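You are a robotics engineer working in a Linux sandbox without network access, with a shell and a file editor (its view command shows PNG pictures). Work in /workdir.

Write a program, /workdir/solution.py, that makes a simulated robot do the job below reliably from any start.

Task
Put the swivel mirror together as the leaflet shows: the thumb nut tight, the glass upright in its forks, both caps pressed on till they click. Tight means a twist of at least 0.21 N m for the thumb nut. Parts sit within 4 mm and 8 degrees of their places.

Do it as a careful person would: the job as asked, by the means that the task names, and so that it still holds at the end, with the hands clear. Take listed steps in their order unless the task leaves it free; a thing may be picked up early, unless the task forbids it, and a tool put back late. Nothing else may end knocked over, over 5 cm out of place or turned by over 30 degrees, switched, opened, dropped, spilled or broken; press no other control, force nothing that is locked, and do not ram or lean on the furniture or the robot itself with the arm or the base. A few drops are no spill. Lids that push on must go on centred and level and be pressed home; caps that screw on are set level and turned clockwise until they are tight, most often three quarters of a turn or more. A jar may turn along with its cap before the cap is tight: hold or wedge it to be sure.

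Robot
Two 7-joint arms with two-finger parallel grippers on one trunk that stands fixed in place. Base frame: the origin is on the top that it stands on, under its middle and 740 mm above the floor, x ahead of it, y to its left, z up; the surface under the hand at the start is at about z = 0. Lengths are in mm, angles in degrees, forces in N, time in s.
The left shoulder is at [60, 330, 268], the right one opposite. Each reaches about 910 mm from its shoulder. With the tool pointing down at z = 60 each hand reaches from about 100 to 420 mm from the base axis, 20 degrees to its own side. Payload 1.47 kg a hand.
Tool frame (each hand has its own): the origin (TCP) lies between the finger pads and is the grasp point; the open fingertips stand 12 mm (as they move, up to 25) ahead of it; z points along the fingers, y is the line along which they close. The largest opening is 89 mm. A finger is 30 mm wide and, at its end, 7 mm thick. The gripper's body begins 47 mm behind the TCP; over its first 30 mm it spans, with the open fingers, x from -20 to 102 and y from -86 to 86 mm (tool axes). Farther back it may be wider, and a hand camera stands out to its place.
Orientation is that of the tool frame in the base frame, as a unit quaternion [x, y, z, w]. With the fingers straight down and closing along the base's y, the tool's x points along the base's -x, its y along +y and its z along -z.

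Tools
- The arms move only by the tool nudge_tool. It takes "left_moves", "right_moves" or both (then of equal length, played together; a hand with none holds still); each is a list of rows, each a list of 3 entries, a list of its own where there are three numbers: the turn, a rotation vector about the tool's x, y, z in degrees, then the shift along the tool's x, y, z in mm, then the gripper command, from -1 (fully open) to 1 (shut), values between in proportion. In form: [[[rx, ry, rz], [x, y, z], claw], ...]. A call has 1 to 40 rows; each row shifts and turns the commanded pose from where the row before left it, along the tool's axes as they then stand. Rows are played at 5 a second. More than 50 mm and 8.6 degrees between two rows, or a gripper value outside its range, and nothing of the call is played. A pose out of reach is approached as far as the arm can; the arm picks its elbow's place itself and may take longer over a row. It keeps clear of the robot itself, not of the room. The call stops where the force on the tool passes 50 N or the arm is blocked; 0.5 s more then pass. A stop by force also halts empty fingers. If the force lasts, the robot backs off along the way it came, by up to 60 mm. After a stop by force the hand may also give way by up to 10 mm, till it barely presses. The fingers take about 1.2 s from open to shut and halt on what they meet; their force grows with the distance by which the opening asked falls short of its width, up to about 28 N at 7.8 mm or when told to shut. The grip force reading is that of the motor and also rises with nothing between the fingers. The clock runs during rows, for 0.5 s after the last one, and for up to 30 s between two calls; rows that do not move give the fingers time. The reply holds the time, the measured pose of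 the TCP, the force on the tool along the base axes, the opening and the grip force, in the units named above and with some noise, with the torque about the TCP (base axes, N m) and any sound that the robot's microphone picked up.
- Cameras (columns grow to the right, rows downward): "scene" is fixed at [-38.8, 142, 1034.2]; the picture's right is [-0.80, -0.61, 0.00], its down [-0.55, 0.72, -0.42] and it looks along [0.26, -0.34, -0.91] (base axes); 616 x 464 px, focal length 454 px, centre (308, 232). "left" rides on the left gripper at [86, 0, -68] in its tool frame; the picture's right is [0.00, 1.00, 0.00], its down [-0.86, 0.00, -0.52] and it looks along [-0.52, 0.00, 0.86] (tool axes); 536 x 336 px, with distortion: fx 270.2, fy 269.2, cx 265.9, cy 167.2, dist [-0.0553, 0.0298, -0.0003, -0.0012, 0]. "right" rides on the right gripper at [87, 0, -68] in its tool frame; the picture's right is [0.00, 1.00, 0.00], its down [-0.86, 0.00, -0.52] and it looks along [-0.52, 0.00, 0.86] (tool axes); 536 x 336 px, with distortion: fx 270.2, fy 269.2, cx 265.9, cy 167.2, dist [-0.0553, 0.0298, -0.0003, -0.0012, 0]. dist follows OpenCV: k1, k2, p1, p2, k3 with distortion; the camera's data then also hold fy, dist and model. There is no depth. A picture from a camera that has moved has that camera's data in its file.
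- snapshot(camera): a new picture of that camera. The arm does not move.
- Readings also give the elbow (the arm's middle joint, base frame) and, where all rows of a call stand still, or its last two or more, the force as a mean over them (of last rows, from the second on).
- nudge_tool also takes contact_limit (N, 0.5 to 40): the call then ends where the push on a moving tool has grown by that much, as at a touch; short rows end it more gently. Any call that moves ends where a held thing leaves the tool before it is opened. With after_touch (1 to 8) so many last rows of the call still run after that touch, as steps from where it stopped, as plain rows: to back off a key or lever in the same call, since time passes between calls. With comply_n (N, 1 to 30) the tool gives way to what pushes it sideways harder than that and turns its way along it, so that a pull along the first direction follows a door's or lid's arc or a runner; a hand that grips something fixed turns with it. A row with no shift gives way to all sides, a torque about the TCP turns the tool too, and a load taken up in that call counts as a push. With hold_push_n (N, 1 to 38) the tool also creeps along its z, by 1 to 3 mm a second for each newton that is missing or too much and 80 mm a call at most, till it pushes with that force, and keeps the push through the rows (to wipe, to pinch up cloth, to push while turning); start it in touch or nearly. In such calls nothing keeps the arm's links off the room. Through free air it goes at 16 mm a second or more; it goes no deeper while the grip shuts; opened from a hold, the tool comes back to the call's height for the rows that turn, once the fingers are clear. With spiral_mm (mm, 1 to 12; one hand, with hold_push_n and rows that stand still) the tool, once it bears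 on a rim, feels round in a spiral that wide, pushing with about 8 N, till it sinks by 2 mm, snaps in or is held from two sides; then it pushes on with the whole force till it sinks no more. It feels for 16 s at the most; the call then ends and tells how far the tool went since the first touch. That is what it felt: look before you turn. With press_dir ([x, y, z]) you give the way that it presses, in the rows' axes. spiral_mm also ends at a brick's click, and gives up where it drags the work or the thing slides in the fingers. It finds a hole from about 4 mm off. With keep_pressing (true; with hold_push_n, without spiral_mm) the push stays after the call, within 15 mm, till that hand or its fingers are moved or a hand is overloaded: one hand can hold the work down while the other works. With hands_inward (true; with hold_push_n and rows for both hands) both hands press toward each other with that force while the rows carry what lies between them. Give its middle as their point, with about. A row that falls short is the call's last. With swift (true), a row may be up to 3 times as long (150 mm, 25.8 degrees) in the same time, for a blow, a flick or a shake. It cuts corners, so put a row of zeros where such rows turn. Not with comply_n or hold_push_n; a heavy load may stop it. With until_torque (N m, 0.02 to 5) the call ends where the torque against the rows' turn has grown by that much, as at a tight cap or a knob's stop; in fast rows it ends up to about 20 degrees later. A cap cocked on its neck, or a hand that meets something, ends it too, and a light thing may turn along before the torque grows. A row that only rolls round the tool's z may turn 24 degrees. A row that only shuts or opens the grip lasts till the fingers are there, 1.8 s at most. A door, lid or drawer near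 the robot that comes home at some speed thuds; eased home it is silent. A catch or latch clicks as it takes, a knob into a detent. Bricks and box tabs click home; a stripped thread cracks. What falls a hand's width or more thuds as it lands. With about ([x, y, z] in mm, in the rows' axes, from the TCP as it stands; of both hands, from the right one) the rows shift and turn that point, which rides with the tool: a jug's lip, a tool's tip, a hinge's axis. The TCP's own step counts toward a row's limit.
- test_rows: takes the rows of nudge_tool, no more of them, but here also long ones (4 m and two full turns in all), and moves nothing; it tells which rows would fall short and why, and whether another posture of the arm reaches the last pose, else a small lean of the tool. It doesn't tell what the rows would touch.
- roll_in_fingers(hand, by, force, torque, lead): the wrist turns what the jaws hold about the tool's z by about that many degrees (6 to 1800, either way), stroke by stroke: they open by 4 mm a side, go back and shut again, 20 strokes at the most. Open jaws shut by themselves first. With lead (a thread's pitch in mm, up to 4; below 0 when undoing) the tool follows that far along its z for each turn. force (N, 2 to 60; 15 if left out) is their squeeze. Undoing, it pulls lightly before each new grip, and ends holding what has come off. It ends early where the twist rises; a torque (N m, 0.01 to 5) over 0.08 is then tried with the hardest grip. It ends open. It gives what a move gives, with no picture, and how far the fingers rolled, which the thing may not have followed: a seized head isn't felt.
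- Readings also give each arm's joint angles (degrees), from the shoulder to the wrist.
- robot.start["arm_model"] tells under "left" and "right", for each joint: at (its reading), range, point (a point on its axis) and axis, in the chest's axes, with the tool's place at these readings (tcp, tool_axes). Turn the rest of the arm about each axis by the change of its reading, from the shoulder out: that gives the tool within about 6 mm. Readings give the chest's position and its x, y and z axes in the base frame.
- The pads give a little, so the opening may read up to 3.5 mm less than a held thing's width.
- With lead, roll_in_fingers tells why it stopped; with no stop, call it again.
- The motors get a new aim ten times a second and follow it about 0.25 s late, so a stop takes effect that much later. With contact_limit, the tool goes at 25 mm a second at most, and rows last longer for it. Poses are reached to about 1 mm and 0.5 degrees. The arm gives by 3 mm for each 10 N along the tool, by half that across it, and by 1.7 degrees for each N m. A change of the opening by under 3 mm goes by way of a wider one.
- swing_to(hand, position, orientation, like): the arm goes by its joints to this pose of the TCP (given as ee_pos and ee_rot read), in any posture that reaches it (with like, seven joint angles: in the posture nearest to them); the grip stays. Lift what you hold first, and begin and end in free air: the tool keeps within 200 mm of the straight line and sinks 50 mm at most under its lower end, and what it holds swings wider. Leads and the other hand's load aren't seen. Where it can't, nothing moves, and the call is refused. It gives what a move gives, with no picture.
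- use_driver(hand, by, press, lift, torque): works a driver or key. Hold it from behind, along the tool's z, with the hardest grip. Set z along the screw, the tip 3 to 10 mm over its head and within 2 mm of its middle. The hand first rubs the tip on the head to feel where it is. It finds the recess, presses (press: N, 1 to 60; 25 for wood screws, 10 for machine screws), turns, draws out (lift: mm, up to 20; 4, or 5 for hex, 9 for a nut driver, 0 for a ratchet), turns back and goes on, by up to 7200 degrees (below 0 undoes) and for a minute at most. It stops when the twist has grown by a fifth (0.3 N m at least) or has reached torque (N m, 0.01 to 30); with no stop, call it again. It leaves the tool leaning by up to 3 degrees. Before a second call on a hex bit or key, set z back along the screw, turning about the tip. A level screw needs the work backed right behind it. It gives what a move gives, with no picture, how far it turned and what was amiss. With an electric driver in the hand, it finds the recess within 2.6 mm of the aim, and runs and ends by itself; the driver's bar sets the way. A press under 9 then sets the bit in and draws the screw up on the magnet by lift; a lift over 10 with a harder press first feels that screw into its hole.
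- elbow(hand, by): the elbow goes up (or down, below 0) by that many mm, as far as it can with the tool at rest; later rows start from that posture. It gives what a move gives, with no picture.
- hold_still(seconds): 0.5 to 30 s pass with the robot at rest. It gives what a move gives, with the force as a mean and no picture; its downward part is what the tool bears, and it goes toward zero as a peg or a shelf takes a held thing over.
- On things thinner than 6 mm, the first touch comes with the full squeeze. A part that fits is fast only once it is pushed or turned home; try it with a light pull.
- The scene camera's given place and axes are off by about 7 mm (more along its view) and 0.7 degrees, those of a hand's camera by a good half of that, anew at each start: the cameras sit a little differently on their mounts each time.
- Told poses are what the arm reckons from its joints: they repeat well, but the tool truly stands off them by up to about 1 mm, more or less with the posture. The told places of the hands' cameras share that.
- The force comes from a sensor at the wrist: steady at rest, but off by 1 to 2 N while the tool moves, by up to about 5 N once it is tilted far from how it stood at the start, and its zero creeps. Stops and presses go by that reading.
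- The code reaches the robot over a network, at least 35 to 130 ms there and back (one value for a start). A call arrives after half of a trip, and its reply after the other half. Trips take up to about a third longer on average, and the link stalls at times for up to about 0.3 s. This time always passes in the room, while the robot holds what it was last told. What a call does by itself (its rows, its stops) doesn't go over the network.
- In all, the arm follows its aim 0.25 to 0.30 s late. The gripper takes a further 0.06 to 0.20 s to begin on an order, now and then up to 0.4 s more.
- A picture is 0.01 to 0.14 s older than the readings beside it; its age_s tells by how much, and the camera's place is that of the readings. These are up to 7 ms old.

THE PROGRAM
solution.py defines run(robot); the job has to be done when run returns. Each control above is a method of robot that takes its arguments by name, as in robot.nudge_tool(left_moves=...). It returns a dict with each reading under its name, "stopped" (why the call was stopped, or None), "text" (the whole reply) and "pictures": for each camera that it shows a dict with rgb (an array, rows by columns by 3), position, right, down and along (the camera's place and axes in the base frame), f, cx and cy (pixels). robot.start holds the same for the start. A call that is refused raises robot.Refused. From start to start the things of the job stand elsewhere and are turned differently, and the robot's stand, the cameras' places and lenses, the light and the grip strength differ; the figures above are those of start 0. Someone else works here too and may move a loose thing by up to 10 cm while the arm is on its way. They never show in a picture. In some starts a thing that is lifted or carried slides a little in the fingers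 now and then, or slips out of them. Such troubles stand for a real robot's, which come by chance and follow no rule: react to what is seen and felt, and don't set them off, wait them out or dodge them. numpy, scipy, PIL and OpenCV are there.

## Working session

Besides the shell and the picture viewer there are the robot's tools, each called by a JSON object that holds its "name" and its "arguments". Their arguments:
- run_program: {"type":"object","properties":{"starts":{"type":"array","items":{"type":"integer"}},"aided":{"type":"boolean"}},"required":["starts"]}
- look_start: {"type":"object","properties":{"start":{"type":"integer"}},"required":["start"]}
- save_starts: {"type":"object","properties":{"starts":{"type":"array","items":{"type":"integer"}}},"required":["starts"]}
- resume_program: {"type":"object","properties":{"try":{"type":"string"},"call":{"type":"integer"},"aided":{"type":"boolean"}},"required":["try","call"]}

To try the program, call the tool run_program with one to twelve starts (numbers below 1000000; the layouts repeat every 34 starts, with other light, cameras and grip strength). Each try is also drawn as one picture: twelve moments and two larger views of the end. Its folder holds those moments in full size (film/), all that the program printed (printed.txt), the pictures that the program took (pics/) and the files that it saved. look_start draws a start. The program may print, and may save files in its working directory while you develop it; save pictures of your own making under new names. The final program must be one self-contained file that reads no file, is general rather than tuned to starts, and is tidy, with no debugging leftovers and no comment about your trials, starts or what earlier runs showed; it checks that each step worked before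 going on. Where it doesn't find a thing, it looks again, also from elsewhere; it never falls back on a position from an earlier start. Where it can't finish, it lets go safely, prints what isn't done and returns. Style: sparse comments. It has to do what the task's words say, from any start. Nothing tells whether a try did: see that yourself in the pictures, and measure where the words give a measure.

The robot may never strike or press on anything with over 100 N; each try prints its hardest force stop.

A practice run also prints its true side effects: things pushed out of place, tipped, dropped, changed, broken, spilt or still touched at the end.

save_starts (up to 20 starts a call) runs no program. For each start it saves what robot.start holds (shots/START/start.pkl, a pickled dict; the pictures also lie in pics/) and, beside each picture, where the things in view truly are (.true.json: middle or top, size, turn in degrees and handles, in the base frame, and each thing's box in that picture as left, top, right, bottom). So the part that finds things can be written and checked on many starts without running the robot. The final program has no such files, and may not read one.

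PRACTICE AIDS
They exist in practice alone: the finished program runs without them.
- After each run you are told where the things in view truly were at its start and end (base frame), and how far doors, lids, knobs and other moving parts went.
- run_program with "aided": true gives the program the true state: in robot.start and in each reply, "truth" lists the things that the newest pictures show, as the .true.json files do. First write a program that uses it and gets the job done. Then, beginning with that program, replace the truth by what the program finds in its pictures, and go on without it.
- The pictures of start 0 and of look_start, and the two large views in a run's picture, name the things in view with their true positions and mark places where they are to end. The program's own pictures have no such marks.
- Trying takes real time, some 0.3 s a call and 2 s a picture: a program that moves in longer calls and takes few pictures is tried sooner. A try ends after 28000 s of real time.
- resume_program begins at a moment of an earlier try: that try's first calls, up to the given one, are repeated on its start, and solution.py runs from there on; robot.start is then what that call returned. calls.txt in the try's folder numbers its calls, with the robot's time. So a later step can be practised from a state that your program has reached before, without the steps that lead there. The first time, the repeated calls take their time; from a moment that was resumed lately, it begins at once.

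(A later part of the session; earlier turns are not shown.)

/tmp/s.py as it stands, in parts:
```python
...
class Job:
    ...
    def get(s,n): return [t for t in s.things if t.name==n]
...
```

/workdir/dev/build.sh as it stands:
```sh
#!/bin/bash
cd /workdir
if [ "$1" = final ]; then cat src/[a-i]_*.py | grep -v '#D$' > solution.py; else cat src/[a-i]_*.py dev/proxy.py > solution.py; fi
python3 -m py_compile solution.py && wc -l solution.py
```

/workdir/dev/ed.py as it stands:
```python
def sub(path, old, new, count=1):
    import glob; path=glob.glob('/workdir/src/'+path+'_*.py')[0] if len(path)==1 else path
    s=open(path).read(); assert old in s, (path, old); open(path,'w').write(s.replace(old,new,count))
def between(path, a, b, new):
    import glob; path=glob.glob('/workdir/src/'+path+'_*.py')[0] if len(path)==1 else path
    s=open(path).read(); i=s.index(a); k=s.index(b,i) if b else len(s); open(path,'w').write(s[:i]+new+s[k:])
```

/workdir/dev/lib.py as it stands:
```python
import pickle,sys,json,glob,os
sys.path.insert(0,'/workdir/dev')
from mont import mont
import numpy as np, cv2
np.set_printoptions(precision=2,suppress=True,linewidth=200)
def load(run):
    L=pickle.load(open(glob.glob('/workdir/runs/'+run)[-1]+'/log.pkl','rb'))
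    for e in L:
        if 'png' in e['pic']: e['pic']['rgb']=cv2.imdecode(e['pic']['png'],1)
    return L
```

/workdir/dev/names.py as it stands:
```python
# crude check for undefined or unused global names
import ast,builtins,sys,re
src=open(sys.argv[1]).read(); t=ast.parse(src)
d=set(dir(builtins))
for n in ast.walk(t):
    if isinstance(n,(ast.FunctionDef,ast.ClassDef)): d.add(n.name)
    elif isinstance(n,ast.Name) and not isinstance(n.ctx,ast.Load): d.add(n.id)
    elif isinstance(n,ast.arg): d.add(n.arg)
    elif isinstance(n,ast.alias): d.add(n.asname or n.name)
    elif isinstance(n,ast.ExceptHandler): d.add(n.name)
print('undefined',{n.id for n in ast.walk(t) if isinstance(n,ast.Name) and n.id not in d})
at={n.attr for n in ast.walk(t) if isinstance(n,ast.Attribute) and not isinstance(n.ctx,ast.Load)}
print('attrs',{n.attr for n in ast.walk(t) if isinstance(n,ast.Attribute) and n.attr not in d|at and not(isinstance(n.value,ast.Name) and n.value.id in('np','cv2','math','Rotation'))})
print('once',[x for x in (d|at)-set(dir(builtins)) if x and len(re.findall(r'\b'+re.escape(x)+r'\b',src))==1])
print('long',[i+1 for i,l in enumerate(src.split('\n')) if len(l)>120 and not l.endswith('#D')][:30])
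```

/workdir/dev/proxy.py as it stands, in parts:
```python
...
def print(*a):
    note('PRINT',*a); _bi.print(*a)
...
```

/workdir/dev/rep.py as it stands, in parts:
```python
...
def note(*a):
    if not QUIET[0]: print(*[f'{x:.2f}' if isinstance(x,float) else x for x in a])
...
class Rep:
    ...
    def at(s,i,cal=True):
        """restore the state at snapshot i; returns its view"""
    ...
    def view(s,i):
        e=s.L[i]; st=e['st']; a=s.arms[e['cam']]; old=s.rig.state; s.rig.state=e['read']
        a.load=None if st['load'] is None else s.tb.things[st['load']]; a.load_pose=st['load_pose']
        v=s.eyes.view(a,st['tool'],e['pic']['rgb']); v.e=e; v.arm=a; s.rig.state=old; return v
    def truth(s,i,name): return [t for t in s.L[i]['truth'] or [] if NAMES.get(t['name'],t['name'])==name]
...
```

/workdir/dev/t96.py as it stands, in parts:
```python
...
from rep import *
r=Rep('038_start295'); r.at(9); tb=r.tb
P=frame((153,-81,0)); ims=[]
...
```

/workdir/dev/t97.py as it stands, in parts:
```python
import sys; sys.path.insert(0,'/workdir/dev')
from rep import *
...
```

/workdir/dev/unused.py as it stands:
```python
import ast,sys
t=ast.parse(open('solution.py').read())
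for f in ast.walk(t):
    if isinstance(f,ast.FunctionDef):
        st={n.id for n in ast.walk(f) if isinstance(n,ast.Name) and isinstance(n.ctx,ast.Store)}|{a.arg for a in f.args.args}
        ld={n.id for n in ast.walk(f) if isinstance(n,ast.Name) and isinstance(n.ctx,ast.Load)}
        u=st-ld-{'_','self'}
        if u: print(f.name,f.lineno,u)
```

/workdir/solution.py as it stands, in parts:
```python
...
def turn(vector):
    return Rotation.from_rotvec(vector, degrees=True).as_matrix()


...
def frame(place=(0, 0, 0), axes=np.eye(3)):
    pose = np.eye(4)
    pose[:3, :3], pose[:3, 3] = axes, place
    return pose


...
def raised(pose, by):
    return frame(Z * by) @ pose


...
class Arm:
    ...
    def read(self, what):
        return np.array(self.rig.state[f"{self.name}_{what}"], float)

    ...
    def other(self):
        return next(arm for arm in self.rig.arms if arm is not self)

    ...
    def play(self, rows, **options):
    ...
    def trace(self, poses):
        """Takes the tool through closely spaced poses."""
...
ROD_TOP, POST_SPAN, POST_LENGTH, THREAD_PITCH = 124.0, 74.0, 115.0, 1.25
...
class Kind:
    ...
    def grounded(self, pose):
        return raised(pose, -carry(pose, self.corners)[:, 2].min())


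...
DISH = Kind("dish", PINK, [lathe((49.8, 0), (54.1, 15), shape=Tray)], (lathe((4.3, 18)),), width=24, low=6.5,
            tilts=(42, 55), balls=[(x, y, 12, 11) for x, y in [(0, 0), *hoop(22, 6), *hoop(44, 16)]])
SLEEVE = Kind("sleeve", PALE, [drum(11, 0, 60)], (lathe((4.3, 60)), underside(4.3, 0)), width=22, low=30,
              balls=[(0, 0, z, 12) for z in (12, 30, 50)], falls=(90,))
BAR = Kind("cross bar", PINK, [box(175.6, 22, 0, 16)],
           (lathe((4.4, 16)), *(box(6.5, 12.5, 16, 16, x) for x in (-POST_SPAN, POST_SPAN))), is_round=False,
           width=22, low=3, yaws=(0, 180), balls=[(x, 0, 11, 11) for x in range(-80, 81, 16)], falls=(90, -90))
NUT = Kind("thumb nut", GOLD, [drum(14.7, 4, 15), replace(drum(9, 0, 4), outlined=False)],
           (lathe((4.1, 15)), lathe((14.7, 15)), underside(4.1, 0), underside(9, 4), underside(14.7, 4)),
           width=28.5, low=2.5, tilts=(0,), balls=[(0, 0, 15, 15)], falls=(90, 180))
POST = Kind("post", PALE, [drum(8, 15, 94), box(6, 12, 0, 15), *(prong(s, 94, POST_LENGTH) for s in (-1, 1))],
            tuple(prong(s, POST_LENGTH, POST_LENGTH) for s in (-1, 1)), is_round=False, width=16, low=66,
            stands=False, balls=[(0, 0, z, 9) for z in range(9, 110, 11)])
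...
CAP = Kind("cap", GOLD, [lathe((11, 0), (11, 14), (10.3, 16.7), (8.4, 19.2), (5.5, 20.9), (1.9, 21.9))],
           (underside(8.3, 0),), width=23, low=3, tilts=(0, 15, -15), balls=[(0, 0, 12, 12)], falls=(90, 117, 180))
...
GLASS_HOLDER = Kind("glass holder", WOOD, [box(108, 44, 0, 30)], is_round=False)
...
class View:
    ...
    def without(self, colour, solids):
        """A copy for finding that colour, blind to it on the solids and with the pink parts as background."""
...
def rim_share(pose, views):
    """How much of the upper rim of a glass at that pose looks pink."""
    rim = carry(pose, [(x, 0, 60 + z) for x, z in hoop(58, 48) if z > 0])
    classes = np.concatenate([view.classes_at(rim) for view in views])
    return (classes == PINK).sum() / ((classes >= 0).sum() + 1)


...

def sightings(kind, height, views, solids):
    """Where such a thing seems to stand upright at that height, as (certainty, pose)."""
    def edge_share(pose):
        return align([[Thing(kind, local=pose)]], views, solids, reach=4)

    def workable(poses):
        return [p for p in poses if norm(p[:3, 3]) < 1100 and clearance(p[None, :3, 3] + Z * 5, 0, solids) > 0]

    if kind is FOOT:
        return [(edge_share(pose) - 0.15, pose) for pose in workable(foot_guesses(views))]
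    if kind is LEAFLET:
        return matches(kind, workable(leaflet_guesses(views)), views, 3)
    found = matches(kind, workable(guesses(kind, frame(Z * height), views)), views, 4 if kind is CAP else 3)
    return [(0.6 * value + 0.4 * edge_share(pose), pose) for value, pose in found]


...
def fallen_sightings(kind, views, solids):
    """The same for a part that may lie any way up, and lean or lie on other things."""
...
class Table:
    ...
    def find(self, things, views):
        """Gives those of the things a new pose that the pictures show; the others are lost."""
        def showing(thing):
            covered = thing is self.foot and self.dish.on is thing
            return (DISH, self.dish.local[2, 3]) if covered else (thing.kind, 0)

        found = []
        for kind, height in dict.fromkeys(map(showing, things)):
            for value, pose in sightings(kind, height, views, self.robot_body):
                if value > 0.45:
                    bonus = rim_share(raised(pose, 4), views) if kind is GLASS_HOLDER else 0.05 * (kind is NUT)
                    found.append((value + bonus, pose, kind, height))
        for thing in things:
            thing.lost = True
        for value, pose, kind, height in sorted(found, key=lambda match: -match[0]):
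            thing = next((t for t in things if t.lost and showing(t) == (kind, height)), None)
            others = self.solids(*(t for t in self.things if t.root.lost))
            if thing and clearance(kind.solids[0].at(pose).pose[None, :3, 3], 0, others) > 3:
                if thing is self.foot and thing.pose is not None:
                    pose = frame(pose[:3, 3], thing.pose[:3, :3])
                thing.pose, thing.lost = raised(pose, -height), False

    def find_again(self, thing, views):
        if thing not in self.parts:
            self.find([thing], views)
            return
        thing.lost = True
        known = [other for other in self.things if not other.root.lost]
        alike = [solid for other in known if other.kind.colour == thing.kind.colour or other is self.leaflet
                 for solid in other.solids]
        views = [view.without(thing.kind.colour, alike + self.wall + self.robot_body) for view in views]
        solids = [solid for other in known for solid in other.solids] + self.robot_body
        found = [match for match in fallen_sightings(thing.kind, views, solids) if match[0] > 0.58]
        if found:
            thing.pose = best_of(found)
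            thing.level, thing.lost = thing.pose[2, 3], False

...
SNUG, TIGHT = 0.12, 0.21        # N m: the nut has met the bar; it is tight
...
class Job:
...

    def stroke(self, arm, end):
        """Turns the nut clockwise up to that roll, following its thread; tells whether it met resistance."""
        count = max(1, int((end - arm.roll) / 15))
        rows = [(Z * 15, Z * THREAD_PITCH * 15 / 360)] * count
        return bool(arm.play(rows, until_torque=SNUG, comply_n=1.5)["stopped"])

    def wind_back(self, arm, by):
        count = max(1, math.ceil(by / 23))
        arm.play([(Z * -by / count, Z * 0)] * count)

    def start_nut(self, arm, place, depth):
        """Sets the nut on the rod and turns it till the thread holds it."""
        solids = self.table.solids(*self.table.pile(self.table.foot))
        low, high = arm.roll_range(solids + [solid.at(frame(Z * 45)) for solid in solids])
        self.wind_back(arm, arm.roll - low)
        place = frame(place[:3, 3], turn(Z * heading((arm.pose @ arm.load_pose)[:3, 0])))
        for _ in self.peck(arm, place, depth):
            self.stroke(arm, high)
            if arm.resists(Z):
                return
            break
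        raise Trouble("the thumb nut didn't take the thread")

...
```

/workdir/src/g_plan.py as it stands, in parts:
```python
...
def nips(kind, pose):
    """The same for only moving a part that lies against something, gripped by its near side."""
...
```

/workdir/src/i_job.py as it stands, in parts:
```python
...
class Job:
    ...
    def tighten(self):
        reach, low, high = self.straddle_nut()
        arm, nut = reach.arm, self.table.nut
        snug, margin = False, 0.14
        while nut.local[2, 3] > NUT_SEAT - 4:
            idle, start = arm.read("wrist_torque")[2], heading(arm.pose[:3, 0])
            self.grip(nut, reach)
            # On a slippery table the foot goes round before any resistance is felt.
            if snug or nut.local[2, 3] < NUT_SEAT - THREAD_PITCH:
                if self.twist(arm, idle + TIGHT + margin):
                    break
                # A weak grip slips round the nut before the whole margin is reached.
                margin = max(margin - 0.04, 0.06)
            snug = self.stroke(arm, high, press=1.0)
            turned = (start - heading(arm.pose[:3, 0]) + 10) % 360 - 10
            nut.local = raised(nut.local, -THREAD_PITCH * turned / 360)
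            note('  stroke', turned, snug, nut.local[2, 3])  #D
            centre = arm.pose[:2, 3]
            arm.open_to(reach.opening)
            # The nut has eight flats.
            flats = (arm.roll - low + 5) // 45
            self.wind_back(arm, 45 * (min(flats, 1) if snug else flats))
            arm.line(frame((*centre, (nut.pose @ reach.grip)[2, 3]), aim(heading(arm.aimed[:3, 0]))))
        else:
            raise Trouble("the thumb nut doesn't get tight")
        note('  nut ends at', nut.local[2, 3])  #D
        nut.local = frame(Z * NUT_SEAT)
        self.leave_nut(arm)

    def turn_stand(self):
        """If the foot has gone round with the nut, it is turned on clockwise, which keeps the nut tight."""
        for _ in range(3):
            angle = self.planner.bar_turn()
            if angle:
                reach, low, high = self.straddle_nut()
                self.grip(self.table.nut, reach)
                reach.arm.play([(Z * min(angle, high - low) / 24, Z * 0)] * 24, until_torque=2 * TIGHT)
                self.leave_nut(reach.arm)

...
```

```bash
cd /workdir; cat > /tmp/e5.py <<'E'
import sys; sys.path.insert(0,'/workdir/dev')
from ed import *
between('i','    def stroke(self, arm, end','    def wind_back',
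'''    def stroke(self, arm, end):
        """Turns the nut clockwise up to that roll, following its thread; tells whether it met resistance."""
        count = max(1, int((end - arm.roll) / 15))
        rows = [(Z * 15, Z * THREAD_PITCH * 15 / 360)] * count
        return bool(arm.play(rows, until_torque=SNUG, comply_n=1.5)["stopped"])

''')
sub('i','self.stroke(arm, high, press=1.0)','self.stroke(arm, high)')
sub('i','            # On a slippery table the foot goes round before any resistance is felt.\n','            # The foot may go round with a seated nut before any resistance is felt.\n')
sub('i','''                reach.arm.play([(Z * min(angle, high - low) / 24, Z * 0)] * 24, until_torque=2 * TIGHT)
''','''                # The fingers slip a little till they are on the nut's flats.
                reach.arm.play([(Z * min(angle + 20, high - low) / 24, Z * 0)] * 24, until_torque=2 * TIGHT)
''')
sub('f','''def sightings(kind, height, views, solids):''','''def readings(kind, views):
    """The sleeve's colour differs little from the table's, so its pictures are read in two ways."""
    return [views, [view.muted for view in views]] if kind is SLEEVE else [views]


def sightings(kind, height, views, solids):''')
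sub('f','''            for value, pose in sightings(kind, height, views, self.robot_body):
                if value > 0.45:
                    bonus = rim_share(raised(pose, 4), views) if kind is GLASS_HOLDER else 0.05 * (kind is NUT)
                    found.append((value + bonus, pose, kind, height))
''','''            for reading in readings(kind, views):
                for value, pose in sightings(kind, height, reading, self.robot_body):
                    if value > 0.45:
                        bonus = rim_share(raised(pose, 4), views) if kind is GLASS_HOLDER else 0.05 * (kind is NUT)
                        found.append((value + bonus, pose, kind, height))
''')
sub('f','''        views = [view.without(thing.kind.colour, alike + self.wall + self.robot_body) for view in views]
        solids = [solid for other in known for solid in other.solids] + self.robot_body
        found = [match for match in fallen_sightings(thing.kind, views, solids) if match[0] > 0.58]
''','''        solids, found = [solid for other in known for solid in other.solids] + self.robot_body, []
        for reading in readings(thing.kind, views):
            masked = [view.without(thing.kind.colour, alike + self.wall + self.robot_body) for view in reading]
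            found += [match for match in fallen_sightings(thing.kind, masked, solids) if match[0] > 0.58]
''')
E
python3 /tmp/e5.py; dev/build.sh final; python3 dev/names.py solution.py | head -1; python3 dev/unused.py
cat > dev/t98.py <<'E'
import sys; sys.path.insert(0,'/workdir/dev')
from rep import *
if sys.argv[1]=='0':
    r=Rep('038_start295'); r.at(9); tb=r.tb
    tb.find([t for t in tb.things if t.on is None],[r.view(i) for i in range(1,9)])
    r.at(23)
    for k in (23,24,26,28): tb.find_again(tb.sleeve,[r.view(i) for i in range(max(23,k-2),k+1)])
else:
    for run in '038_start300','038_start301','027_start194':
        r=Rep(run); tb=r.tb; k=tb.things.index(tb.sleeve); L=open(f'runs/{run}/trace.txt').read().split('\n'); I=[int(L[n-1].split()[2]) for n,l in enumerate(L) if l.startswith('found again sleeve') and 'SNAP' in L[n-1]]
        for i in I[:7]:
            r.at(i); print(run,i,[(t['centre'],t.get('tilt')) for t in r.truth(i,'sleeve')],end=' '); tb.find_again(tb.sleeve,[r.view(j) for j in I if i-2<=j<=i])
E
(OMP_NUM_THREADS=1 timeout 100 python3 dev/t98.py 0 > /tmp/a0 2>&1 & OMP_NUM_THREADS=1 timeout 100 python3 -u dev/t98.py 1 > /tmp/a1 2>&1; wait); cut -c1-150 /tmp/a0 /tmp/a1
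```

```text
2231 solution.py
undefined set()
found glass holder 1.79 next 0.83 [ 399.64 -389.33   -0.  ] 85.29
found thumb nut 0.96 next 0.74 [399.84 196.24   0.  ] 95.75
found cap 0.92 next 0.83 [ 342.33 -598.63    0.  ] 76.56
found post holder 0.90 next 0.83 [ 201.53 -240.74    0.  ] 60.73
found cross bar 0.90 next 0 [ 386.53 -234.64    0.  ] -175.64
found dish 0.89 next 0 [180.93  18.37  -0.  ] -155.69
found leaflet 0.84 next 0 [670.01 -31.57  -0.  ] -85.00
found sleeve 0.84 next 0 [153.51 -83.43   0.  ] 128.63
found cap 0.83 next 0.92 [ 506.56 -310.66    0.  ] -175.53
found foot 0.71 next 0 [406. -78.   0.] -0.00
found again sleeve [153.35 -80.68  30.02] 0.90/0 0.90/0 0.76/90
found again sleeve [153.66 -80.87  29.8 ] 0.88/0 0.86/0 0.84/1 0.70/90 0.66/0 0.65/90
038_start300 12 [([350.0, 114.0, 10.0], 90)] found again sleeve [348.97 114.24  10.86] 0.91/90 0.90/90 0.87/90 0.86/90
038_start300 13 [([350.0, 114.0, 10.0], 90)] found again sleeve [349.87 113.6   10.78] 0.93/90 0.92/90 0.91/90 0.81/95 0.80/94 0.80/94
038_start300 14 [([350.0, 114.0, 10.0], 90)] found again sleeve [349.63 113.79  10.2 ] 0.94/90 0.93/90 0.89/91 0.89/91
038_start300 18 [([415.0, -290.0, 10.0], 90)] found again sleeve [ 415.67 -290.03   11.  ] 0.90/90 0.85/90
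038_start300 19 [([415.0, -290.0, 10.0], 90)] found again sleeve [ 415.77 -289.93   10.66] 0.93/90 0.90/90 0.89/89 0.86/91
038_start300 20 [([415.0, -290.0, 10.0], 90)] found again sleeve [ 415.2  -289.87    9.96] 0.90/90 0.88/90 0.86/90 0.82/89
038_start300 25 [([231.0, -200.0, 10.0], 90)] found again sleeve [ 229.78 -201.13   10.89] 0.97/90 0.95/90 0.92/90 0.91/90
038_start301 12 [([445.0, -142.0, 30.0], 0)] found again sleeve [ 444.08 -140.79   29.99] 0.93/0 0.93/0 0.92/0 0.92/0 0.89/0
038_start301 13 [([445.0, -142.0, 30.0], 0)] found again sleeve [ 444.29 -140.92   29.97] 0.95/0 0.95/0 0.95/0 0.95/0 0.91/0 0.91/0
038_start301 14 [([445.0, -142.0, 30.0], 0)] found again sleeve [ 444.85 -140.97   30.67] 0.96/0 0.96/0 0.95/0 0.92/0 0.91/0
027_start194 18 [([271.0, 166.0, 30.0], 0)] found again sleeve [270.88 166.35  30.02] 0.94/0 0.94/0 0.92/0 0.92/0 0.88/0
027_start194 19 [([271.0, 166.0, 30.0], 0)] found again sleeve [270.91 166.38  30.06] 0.96/0 0.96/0 0.94/0 0.92/0 0.90/0
027_start194 20 [([271.0, 166.0, 30.0], 0)] found again sleeve [270.83 166.43  30.13] 0.96/0 0.93/0 0.92/0 0.89/0
```

```bash
cd /workdir; cat > dev/t99.py <<'E'
import sys; sys.path.insert(0,'/workdir/dev')
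from rep import *
for k,a in (BAR,90),(BAR,-90),(NUT,180),(CAP,180),(CAP,117),(SLEEVE,90),(DISH,60),(POST,60):
    print(k.name,a,len(list(nips(k,k.grounded(frame((300,0,0),turn(Z*20)@turn(X*a)))))),end='; ')
E
python3 dev/t99.py; cp solution.py dev/final_039.py; grep -c "note(\|#D" solution.py; diff dev/final_037.py solution.py | grep -c "^>"
```

```text
cross bar 90 36; cross bar -90 36; thumb nut 180 216; cap 180 216; cap 117 216; sleeve 90 72; dish 60 216; post 60 216; 0
92
```

{"name": "run_program", "arguments": {"starts": [295,302,303,304,305,306,307,308,309,310,311,312]}}

```text
start 295: the program ran to its end; ended at 776 s after 434 calls; force stops 0; side effects: none; picture: runs/039_start295/film.png
truly, at the start (base frame, mm): mirror foot middle [407.0, -80.0, 62.0], turned -173.0 degrees; trinket dish middle [181.0, 17.0, 9.0], turned -86.0 degrees; stem sleeve middle [153.0, -81.0, 30.0], turned 98.0 degrees; cross bar middle [387.0, -234.0, 8.0], turned -176.0 degrees; fork post middle [216.0, -214.0, 61.0], turned -119.0 degrees; fork post middle [185.0, -270.0, 61.0], turned -119.0 degrees; round mirror middle [399.0, -389.0, 64.0], turned -95.0 degrees; thumb nut middle [400.0, 196.0, 8.0], turned 155.0 degrees; post cap middle [506.0, -310.0, 11.0], turned 129.0 degrees; post cap middle [342.0, -599.0, 11.0], turned -24.0 degrees; leaflet middle [669.0, -29.0, 133.0], turned -85.0 degrees; mirror holder middle [399.0, -389.0, 15.0], turned -95.0 degrees; clipboard middle [630.0, -630.0, 9.0], turned -96.0 degrees; post holder middle [200.0, -242.0, 9.0], turned -119.0 degrees
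truly, at the end (base frame, mm): mirror foot middle [414.0, -82.0, 62.0], turned -173.0 degrees; trinket dish middle [415.0, -82.0, 27.0], turned 142.0 degrees; stem sleeve middle [414.0, -83.0, 66.0], turned 122.0 degrees; cross bar middle [414.0, -82.0, 104.0], turned -141.0 degrees; fork post middle [357.0, -128.0, 154.0], turned 39.0 degrees; fork post middle [471.0, -35.0, 154.0], turned -140.0 degrees; round mirror middle [414.0, -82.0, 194.0], turned 39.0 degrees; thumb nut middle [414.0, -82.0, 119.0], turned -75.0 degrees; post cap middle [471.0, -35.0, 214.0], turned 171.0 degrees; post cap middle [357.0, -128.0, 214.0], turned -126.0 degrees; leaflet middle [669.0, -29.0, 133.0], turned -85.0 degrees; post holder middle [200.0, -242.0, 9.0], turned -119.0 degrees
the cross bar slipped out of the right hand
The mirror is put together.

start 302: the program ran to its end; ended at 643 s after 390 calls; force stops 0; side effects: none; picture: runs/039_start302/film.png
truly, at the start (base frame, mm): mirror foot middle [511.0, -26.0, 62.0], turned -32.0 degrees; trinket dish middle [174.0, -215.0, 9.0], turned 63.0 degrees; stem sleeve middle [304.0, 10.0, 30.0], turned 67.0 degrees; cross bar middle [333.0, 94.0, 8.0], turned 177.0 degrees; fork post middle [659.0, -140.0, 61.0], turned 17.0 degrees; fork post middle [720.0, -121.0, 61.0], turned 17.0 degrees; round mirror middle [717.0, 31.0, 64.0], turned 10.0 degrees; thumb nut middle [304.0, -83.0, 8.0], turned 66.0 degrees; post cap middle [524.0, 93.0, 11.0], turned 100.0 degrees; post cap middle [847.0, -87.0, 11.0], turned -18.0 degrees; post holder middle [689.0, -130.0, 9.0], turned 17.0 degrees; leaflet middle [653.0, 293.0, 133.0], turned 16.0 degrees; mirror holder middle [717.0, 31.0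, 15.0], turned 10.0 degrees
truly, at the end (base frame, mm): mirror foot middle [510.0, -28.0, 62.0], turned -35.0 degrees; trinket dish middle [510.0, -27.0, 27.0], turned -56.0 degrees; stem sleeve middle [510.0, -28.0, 66.0], turned 50.0 degrees; cross bar middle [510.0, -27.0, 104.0], turned 157.0 degrees; fork post middle [442.0, 1.0, 154.0], turned -23.0 degrees; fork post middle [578.0, -56.0, 154.0], turned -23.0 degrees; round mirror middle [510.0, -28.0, 194.0], turned -23.0 degrees; thumb nut middle [510.0, -28.0, 119.0], turned -124.0 degrees; post cap middle [578.0, -56.0, 214.0], turned 104.0 degrees; post cap middle [442.0, 1.0, 214.0], turned 132.0 degrees; mirror holder middle [716.0, 31.0, 15.0], turned 10.0 degrees; post holder middle [689.0, -131.0, 9.0], turned 17.0 degrees; leaflet middle [653.0, 293.0, 133.0], turned 16.0 degrees
The mirror is put together.

start 303: the program ran to its end; ended at 653 s after 405 calls; force stops 0; side effects: none; picture: runs/039_start303/film.png
truly, at the start (base frame, mm): mirror foot middle [441.0, -200.0, 62.0], turned 121.0 degrees; trinket dish middle [116.0, -138.0, 9.0], turned -72.0 degrees; stem sleeve middle [287.0, -232.0, 30.0], turned 83.0 degrees; cross bar middle [378.0, 125.0, 8.0], turned -82.0 degrees; fork post middle [209.0, -365.0, 61.0], turned -88.0 degrees; fork post middle [212.0, -429.0, 61.0], turned -88.0 degrees; round mirror middle [355.0, -452.0, 64.0], turned -116.0 degrees; post cap middle [226.0, -253.0, 11.0], turned -34.0 degrees; post cap middle [284.0, -581.0, 11.0], turned 162.0 degrees; leaflet middle [672.0, -174.0, 133.0], turned -89.0 degrees
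truly, at the end (base frame, mm): mirror foot middle [441.0, -201.0, 62.0], turned 117.0 degrees; trinket dish middle [441.0, -202.0, 27.0], turned 62.0 degrees; stem sleeve middle [441.0, -202.0, 66.0], turned 86.0 degrees; cross bar middle [441.0, -201.0, 104.0], turned -164.0 degrees; fork post middle [512.0, -181.0, 154.0], turned 16.0 degrees; fork post middle [370.0, -221.0, 154.0], turned -164.0 degrees; round mirror middle [441.0, -202.0, 194.0], turned -164.0 degrees; thumb nut middle [441.0, -201.0, 119.0], turned -19.0 degrees; post cap middle [370.0, -221.0, 214.0], turned 121.0 degrees; post cap middle [512.0, -181.0, 214.0], turned -132.0 degrees; leaflet middle [672.0, -174.0, 133.0], turned -89.0 degrees; mirror holder middle [354.0, -453.0, 15.0], turned -115.0 degrees
The mirror is put together.

start 304: the program ran to its end; ended at 626 s after 369 calls; force stops 0; side effects: none; picture: runs/039_start304/film.png
truly, at the start (base frame, mm): mirror foot middle [416.0, -200.0, 62.0], turned 172.0 degrees; trinket dish middle [375.0, 107.0, 9.0], turned 0.0 degrees; stem sleeve middle [260.0, -6.0, 30.0], turned 112.0 degrees; cross bar middle [365.0, 254.0, 8.0], turned 178.0 degrees; fork post middle [189.0, -264.0, 61.0], turned -69.0 degrees; fork post middle [212.0, -324.0, 61.0], turned -69.0 degrees; round mirror middle [356.0, -380.0, 64.0], turned -99.0 degrees; thumb nut middle [187.0, 112.0, 8.0], turned -139.0 degrees; post cap middle [305.0, -517.0, 11.0], turned 180.0 degrees; post cap middle [255.0, -562.0, 11.0], turned -73.0 degrees; leaflet middle [663.0, -119.0, 133.0], turned -83.0 degrees; post holder middle [201.0, -294.0, 9.0], turned -69.0 degrees; mirror holder middle [356.0, -381.0, 15.0], turned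 -99.0 degrees
truly, at the end (base frame, mm): mirror foot middle [420.0, -200.0, 62.0], turned 170.0 degrees; trinket dish middle [420.0, -200.0, 27.0], turned 106.0 degrees; stem sleeve middle [420.0, -200.0, 66.0], turned 106.0 degrees; cross bar middle [420.0, -200.0, 104.0], turned -142.0 degrees; fork post middle [478.0, -155.0, 154.0], turned 38.0 degrees; fork post middle [362.0, -246.0, 154.0], turned 38.0 degrees; round mirror middle [420.0, -200.0, 194.0], turned 38.0 degrees; thumb nut middle [420.0, -200.0, 119.0], turned -52.0 degrees; post cap middle [362.0, -245.0, 214.0], turned 71.0 degrees; post cap middle [478.0, -155.0, 214.0], turned 16.0 degrees; leaflet middle [663.0, -119.0, 133.0], turned -83.0 degrees; mirror holder middle [355.0, -381.0, 15.0], turned -99.0 degrees; post holder middle [200.0, -293.0, 9.0], turned -69.0 degrees
The mirror is put together.

start 305: the program ran to its end; ended at 763 s after 476 calls; force stops 0; side effects: none; picture: runs/039_start305/film.png
truly, at the start (base frame, mm): mirror foot middle [393.0, -241.0, 62.0], turned 80.0 degrees; trinket dish middle [186.0, -159.0, 9.0], turned -91.0 degrees; stem sleeve middle [484.0, 132.0, 30.0], turned -154.0 degrees; cross bar middle [379.0, -64.0, 8.0], turned -39.0 degrees; fork post middle [188.0, -267.0, 61.0], turned -54.0 degrees; fork post middle [225.0, -319.0, 61.0], turned -54.0 degrees; round mirror middle [401.0, -444.0, 64.0], turned -125.0 degrees; post cap middle [200.0, -580.0, 11.0], turned 88.0 degrees; post cap middle [427.0, -600.0, 11.0], turned 74.0 degrees; mirror holder middle [401.0, -444.0, 15.0], turned -125.0 degrees; leaflet middle [665.0, -231.0, 133.0], turned -89.0 degrees; post holder middle [207.0, -293.0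, 9.0], turned -54.0 degrees
truly, at the end (base frame, mm): mirror foot middle [393.0, -242.0, 62.0], turned 79.0 degrees; trinket dish middle [392.0, -242.0, 27.0], turned -72.0 degrees; stem sleeve middle [393.0, -242.0, 66.0], turned 172.0 degrees; cross bar middle [393.0, -242.0, 104.0], turned -21.0 degrees; fork post middle [462.0, -269.0, 154.0], turned 159.0 degrees; fork post middle [324.0, -216.0, 154.0], turned -21.0 degrees; round mirror middle [393.0, -242.0, 194.0], turned 159.0 degrees; thumb nut middle [393.0, -242.0, 119.0], turned 91.0 degrees; post cap middle [462.0, -269.0, 214.0], turned 131.0 degrees; post cap middle [324.0, -216.0, 214.0], turned -97.0 degrees; leaflet middle [665.0, -231.0, 133.0], turned -89.0 degrees; mirror holder middle [400.0, -444.0, 15.0], turned -125.0 degrees; post holder middle [206.0, -293.0, 9.0], turned -54.0 degrees
The mirror is put together.

start 306: the program ran to its end; ended at 682 s after 411 calls; force stops 0; side effects: none; picture: runs/039_start306/film.png
truly, at the start (base frame, mm): mirror foot middle [203.0, -139.0, 62.0], turned -161.0 degrees; stem sleeve middle [77.0, -95.0, 30.0], turned 19.0 degrees; cross bar middle [378.0, -70.0, 8.0], turned -124.0 degrees; fork post middle [207.0, -341.0, 61.0], turned -97.0 degrees; fork post middle [199.0, -404.0, 61.0], turned -97.0 degrees; round mirror middle [348.0, -440.0, 64.0], turned -83.0 degrees; post cap middle [206.0, -263.0, 11.0], turned 102.0 degrees; post cap middle [415.0, -367.0, 11.0], turned -47.0 degrees; leaflet middle [604.0, -66.0, 133.0], turned -86.0 degrees; mirror holder middle [348.0, -440.0, 15.0], turned -83.0 degrees; post holder middle [203.0, -373.0, 9.0], turned -97.0 degrees; clipboard middle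 [580.0, -630.0, 9.0], turned -96.0 degrees
truly, at the end (base frame, mm): mirror foot middle [202.0, -139.0, 62.0], turned -161.0 degrees; trinket dish middle [202.0, -138.0, 27.0], turned 41.0 degrees; stem sleeve middle [202.0, -138.0, 66.0], turned -14.0 degrees; cross bar middle [202.0, -139.0, 104.0], turned -141.0 degrees; fork post middle [259.0, -92.0, 154.0], turned 39.0 degrees; fork post middle [145.0, -186.0, 154.0], turned 39.0 degrees; round mirror middle [201.0, -140.0, 194.0], turned 39.0 degrees; thumb nut middle [202.0, -139.0, 119.0], turned -56.0 degrees; post cap middle [145.0, -186.0, 214.0], turned 122.0 degrees; post cap middle [259.0, -92.0, 214.0], turned -5.0 degrees; post holder middle [203.0, -373.0, 9.0], turned -97.0 degrees
The mirror is put together.

start 307: the program ran to its end; ended at 932 s after 532 calls; force stops 0; side effects: none; picture: runs/039_start307/film.png
truly, at the start (base frame, mm): mirror foot middle [470.0, -102.0, 62.0], turned 56.0 degrees; trinket dish middle [255.0, -143.0, 9.0], turned 87.0 degrees; stem sleeve middle [145.0, -207.0, 30.0], turned 164.0 degrees; cross bar middle [293.0, 34.0, 8.0], turned 67.0 degrees; fork post middle [657.0, 30.0, 61.0], turned -31.0 degrees; fork post middle [712.0, -3.0, 61.0], turned -31.0 degrees; round mirror middle [612.0, 135.0, 64.0], turned 9.0 degrees; thumb nut middle [103.0, 43.0, 8.0], turned -14.0 degrees; post cap middle [870.0, -37.0, 11.0], turned 178.0 degrees; post cap middle [591.0, -170.0, 11.0], turned -58.0 degrees; leaflet middle [425.0, 320.0, 133.0], turned -5.0 degrees; mirror holder middle [613.0, 135.0, 15.0], turned 9.0 degrees
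truly, at the end (base frame, mm): mirror foot middle [472.0, -96.0, 62.0], turned 50.0 degrees; trinket dish middle [472.0, -97.0, 27.0], turned 91.0 degrees; stem sleeve middle [472.0, -96.0, 66.0], turned 102.0 degrees; cross bar middle [472.0, -97.0, 104.0], turned 13.0 degrees; fork post middle [400.0, -113.0, 154.0], turned -167.0 degrees; fork post middle [544.0, -80.0, 154.0], turned 13.0 degrees; round mirror middle [472.0, -97.0, 194.0], turned 13.0 degrees; thumb nut middle [472.0, -96.0, 119.0], turned -46.0 degrees; post cap middle [544.0, -80.0, 214.0], turned 159.0 degrees; post cap middle [400.0, -113.0, 214.0], turned 95.0 degrees; leaflet middle [425.0, 320.0, 133.0], turned -5.0 degrees; post holder middle [684.0, 14.0, 9.0], turned -31.0 degrees; mirror holder middle [613.0, 135.0, 15.0], turned 9.0 degrees
the sleeve slipped out of the right hand
the post doesn't go in
The mirror is put together.

start 308: the program ran to its end; ended at 645 s after 392 calls; force stops 0; side effects: none; picture: runs/039_start308/film.png
truly, at the start (base frame, mm): mirror foot middle [451.0, 133.0, 62.0], turned 77.0 degrees; trinket dish middle [190.0, 198.0, 9.0], turned -153.0 degrees; stem sleeve middle [369.0, 339.0, 30.0], turned 60.0 degrees; cross bar middle [462.0, 365.0, 8.0], turned 90.0 degrees; fork post middle [260.0, 54.0, 61.0], turned -115.0 degrees; fork post middle [232.0, -3.0, 61.0], turned -115.0 degrees; round mirror middle [480.0, -65.0, 64.0], turned -62.0 degrees; thumb nut middle [318.0, 147.0, 8.0], turned 46.0 degrees; post cap middle [113.0, -171.0, 11.0], turned -48.0 degrees; post cap middle [297.0, -321.0, 11.0], turned 141.0 degrees; mirror holder middle [480.0, -66.0, 15.0], turned -62.0 degrees; post holder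 middle [246.0, 25.0, 9.0], turned -115.0 degrees; leaflet middle [655.0, 147.0, 133.0], turned -86.0 degrees; clipboard middle [630.0, -380.0, 9.0], turned -96.0 degrees
truly, at the end (base frame, mm): mirror foot middle [442.0, 135.0, 62.0], turned 74.0 degrees; trinket dish middle [442.0, 134.0, 27.0], turned 52.0 degrees; stem sleeve middle [442.0, 135.0, 66.0], turned 31.0 degrees; cross bar middle [442.0, 134.0, 104.0], turned -44.0 degrees; fork post middle [389.0, 185.0, 154.0], turned -44.0 degrees; round mirror middle [442.0, 134.0, 194.0], turned -43.0 degrees; thumb nut middle [442.0, 135.0, 119.0], turned 163.0 degrees; post cap middle [389.0, 185.0, 214.0], turned 16.0 degrees; post cap middle [496.0, 83.0, 214.0], turned 165.0 degrees; leaflet middle [655.0, 147.0, 133.0], turned -86.0 degrees; mirror holder middle [480.0, -65.0, 15.0], turned -62.0 degrees; post holder middle [246.0, 25.0, 9.0], turned -115.0 degrees
the thumb nut slipped out of the right hand
The mirror is put together.

start 309: the program ran to its end; ended at 600 s after 360 calls; force stops 0; side effects: none; picture: runs/039_start309/film.png
truly, at the start (base frame, mm): mirror foot middle [421.0, -253.0, 62.0], turned 114.0 degrees; trinket dish middle [312.0, -3.0, 9.0], turned 87.0 degrees; stem sleeve middle [186.0, -16.0, 30.0], turned -100.0 degrees; cross bar middle [230.0, 251.0, 8.0], turned 105.0 degrees; fork post middle [198.0, -323.0, 61.0], turned -85.0 degrees; fork post middle [204.0, -387.0, 61.0], turned -85.0 degrees; round mirror middle [391.0, -470.0, 64.0], turned -89.0 degrees; thumb nut middle [458.0, 62.0, 8.0], turned 145.0 degrees; post cap middle [258.0, -252.0, 11.0], turned -132.0 degrees; post cap middle [301.0, -461.0, 11.0],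 turned -20.0 degrees; leaflet middle [674.0, -207.0, 133.0], turned -94.0 degrees
truly, at the end (base frame, mm): mirror foot middle [418.0, -255.0, 62.0], turned 111.0 degrees; trinket dish middle [418.0, -255.0, 27.0], turned 81.0 degrees; stem sleeve middle [419.0, -255.0, 66.0], turned -90.0 degrees; cross bar middle [418.0, -256.0, 104.0], turned 177.0 degrees; fork post middle [492.0, -259.0, 154.0], turned -3.0 degrees; fork post middle [344.0, -252.0, 154.0], turned -3.0 degrees; round mirror middle [418.0, -255.0, 194.0], turned -3.0 degrees; thumb nut middle [418.0, -255.0, 119.0], turned -93.0 degrees; post cap middle [344.0, -252.0, 214.0], turned 79.0 degrees; post cap middle [492.0, -259.0, 214.0], turned 10.0 degrees; leaflet middle [674.0, -207.0, 133.0], turned -94.0 degrees; mirror holder middle [390.0, -470.0, 15.0], turned -89.0 degrees; post holder middle [201.0, -355.0, 9.0], turned -84.0 degrees
The mirror is put together.

start 310: the program ran to its end; ended at 822 s after 474 calls; force stops 0; side effects: none; picture: runs/039_start310/film.png
truly, at the start (base frame, mm): mirror foot middle [315.0, -275.0, 62.0], turned 43.0 degrees; trinket dish middle [207.0, -86.0, 9.0], turned -2.0 degrees; stem sleeve middle [192.0, -184.0, 30.0], turned 135.0 degrees; cross bar middle [281.0, 88.0, 8.0], turned 129.0 degrees; fork post middle [180.0, -338.0, 61.0], turned -91.0 degrees; fork post middle [179.0, -402.0, 61.0], turned -91.0 degrees; round mirror middle [380.0, -492.0, 64.0], turned -90.0 degrees; thumb nut middle [9.0, 94.0, 8.0], turned -60.0 degrees; post cap middle [211.0, -519.0, 11.0], turned -11.0 degrees; post cap middle [97.0, -437.0, 11.0], turned 158.0 degrees; leaflet middle [553.0, -337.0, 133.0], turned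 -100.0 degrees
truly, at the end (base frame, mm): mirror foot middle [317.0, -281.0, 62.0], turned 45.0 degrees; trinket dish middle [317.0, -281.0, 27.0], turned 10.0 degrees; stem sleeve middle [316.0, -281.0, 66.0], turned 146.0 degrees; cross bar middle [316.0, -281.0, 104.0], turned 162.0 degrees; fork post middle [246.0, -258.0, 154.0], turned -18.0 degrees; fork post middle [387.0, -304.0, 154.0], turned 163.0 degrees; round mirror middle [316.0, -281.0, 194.0], turned -18.0 degrees; thumb nut middle [317.0, -281.0, 119.0], turned -100.0 degrees; post cap middle [387.0, -304.0, 214.0], turned 19.0 degrees; post cap middle [246.0, -258.0, 214.0], turned -155.0 degrees; leaflet middle [553.0, -337.0, 133.0], turned -100.0 degrees; post holder middle [179.0, -370.0, 9.0], turned -91.0 degrees; mirror holder middle [379.0, -492.0, 15.0], turned -90.0 degrees
the post doesn't go in
the post doesn't go in
The mirror is put together.

start 311: the program ran to its end; ended at 653 s after 382 calls; force stops 0; side effects: none; picture: runs/039_start311/film.png
truly, at the start (base frame, mm): mirror foot middle [364.0, 112.0, 62.0], turned 176.0 degrees; trinket dish middle [347.0, 501.0, 9.0], turned 177.0 degrees; stem sleeve middle [465.0, 161.0, 30.0], turned -3.0 degrees; cross bar middle [283.0, 357.0, 8.0], turned 20.0 degrees; fork post middle [204.0, 73.0, 61.0], turned -117.0 degrees; fork post middle [175.0, 16.0, 61.0], turned -117.0 degrees; round mirror middle [447.0, -67.0, 64.0], turned -86.0 degrees; thumb nut middle [303.0, 234.0, 8.0], turned 29.0 degrees; post cap middle [244.0, 139.0, 11.0], turned -80.0 degrees; post cap middle [415.0, -274.0, 11.0], turned 173.0 degrees; mirror holder middle [447.0, -68.0, 15.0], turned -86.0 degrees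; leaflet middle [616.0, 115.0, 133.0], turned -97.0 degrees; post holder middle [189.0, 45.0, 9.0], turned -117.0 degrees
truly, at the end (base frame, mm): mirror foot middle [354.0, 119.0, 62.0], turned 167.0 degrees; trinket dish middle [353.0, 119.0, 27.0], turned -174.0 degrees; stem sleeve middle [353.0, 119.0, 66.0], turned -5.0 degrees; cross bar middle [353.0, 119.0, 104.0], turned -109.0 degrees; fork post middle [377.0, 189.0, 154.0], turned -109.0 degrees; fork post middle [329.0, 49.0, 154.0], turned -109.0 degrees; round mirror middle [354.0, 120.0, 194.0], turned -109.0 degrees; thumb nut middle [354.0, 119.0, 119.0], turned 113.0 degrees; post cap middle [329.0, 49.0, 214.0], turned 132.0 degrees; post cap middle [377.0, 189.0, 214.0], turned -120.0 degrees; leaflet middle [616.0, 115.0, 133.0], turned -97.0 degrees; post holder middle [189.0, 45.0, 9.0], turned -117.0 degrees; mirror holder middle [447.0, -68.0, 15.0], turned -86.0 degrees
The mirror is put together.

start 312: the program ran to its end; ended at 708 s after 427 calls; force stops 0; side effects: none; picture: runs/039_start312/film.png
truly, at the start (base frame, mm): mirror foot middle [342.0, -298.0, 62.0], turned 87.0 degrees; trinket dish middle [283.0, -58.0, 9.0], turned -21.0 degrees; stem sleeve middle [397.0, 231.0, 30.0], turned -106.0 degrees; cross bar middle [271.0, 116.0, 8.0], turned -157.0 degrees; fork post middle [155.0, -281.0, 61.0], turned -84.0 degrees; fork post middle [161.0, -345.0, 61.0], turned -84.0 degrees; round mirror middle [366.0, -481.0, 64.0], turned -71.0 degrees; thumb nut middle [415.0, -42.0, 8.0], turned 175.0 degrees; post cap middle [409.0, -593.0, 11.0], turned -177.0 degrees; post cap middle [255.0, -480.0, 11.0], turned 109.0 degrees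; leaflet middle [665.0, -193.0, 133.0], turned -88.0 degrees; mirror holder middle [367.0, -481.0, 15.0], turned -71.0 degrees
truly, at the end (base frame, mm): mirror foot middle [342.0, -298.0, 62.0], turned 87.0 degrees; trinket dish middle [342.0, -298.0, 27.0], turned -19.0 degrees; stem sleeve middle [342.0, -297.0, 66.0], turned -161.0 degrees; cross bar middle [342.0, -298.0, 104.0], turned 100.0 degrees; fork post middle [330.0, -225.0, 154.0], turned -80.0 degrees; fork post middle [355.0, -371.0, 154.0], turned -81.0 degrees; round mirror middle [342.0, -298.0, 194.0], turned -80.0 degrees; thumb nut middle [342.0, -298.0, 119.0], turned -54.0 degrees; post cap middle [330.0, -225.0, 214.0], turned -43.0 degrees; post cap middle [355.0, -371.0, 214.0], turned 72.0 degrees; post holder middle [158.0, -313.0, 9.0], turned -84.0 degrees; mirror holder middle [366.0, -481.0, 15.0], turned -71.0 degrees; leaflet middle [665.0, -193.0, 133.0], turned -88.0 degrees
The mirror is put together.
```

```bash
cd /workdir && cmp solution.py dev/final_039.py && echo same && python -m py_compile solution.py && wc -l solution.py && ls -d runs/039* && grep -nE "open\(|pickle|np\.load|imread|imwrite|truth|\.save\(" solution.py | head
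```

```text
same
2231 solution.py
runs/039_start295
runs/039_start302
runs/039_start303
runs/039_start304
runs/039_start305
runs/039_start306
runs/039_start307
runs/039_start308
runs/039_start309
runs/039_start310
runs/039_start311
runs/039_start312
```

```bash
cd /workdir && for d in runs/039*; do echo "== $d"; ls $d | tr '\n' ' '; echo; cat $d/printed.txt | head -30; done
```

```text
== runs/039_start295
calls.txt film film.png pics printed.txt solution.py 
the cross bar slipped out of the right hand
The mirror is put together.
== runs/039_start302
calls.txt film film.png pics printed.txt solution.py 
The mirror is put together.
== runs/039_start303
calls.txt film film.png pics printed.txt solution.py 
The mirror is put together.
== runs/039_start304
calls.txt film film.png pics printed.txt solution.py 
The mirror is put together.
== runs/039_start305
calls.txt film film.png pics printed.txt solution.py 
The mirror is put together.
== runs/039_start306
calls.txt film film.png pics printed.txt solution.py 
The mirror is put together.
== runs/039_start307
calls.txt film film.png pics printed.txt solution.py 
the sleeve slipped out of the right hand
the post doesn't go in
The mirror is put together.
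== runs/039_start308
calls.txt film film.png pics printed.txt solution.py 
the thumb nut slipped out of the right hand
The mirror is put together.
== runs/039_start309
calls.txt film film.png pics printed.txt solution.py 
The mirror is put together.
== runs/039_start310
calls.txt film film.png pics printed.txt solution.py 
the post doesn't go in
the post doesn't go in
The mirror is put together.
== runs/039_start311
calls.txt film film.png pics printed.txt solution.py 
The mirror is put together.
== runs/039_start312
calls.txt film film.png pics printed.txt solution.py 
The mirror is put together.
```

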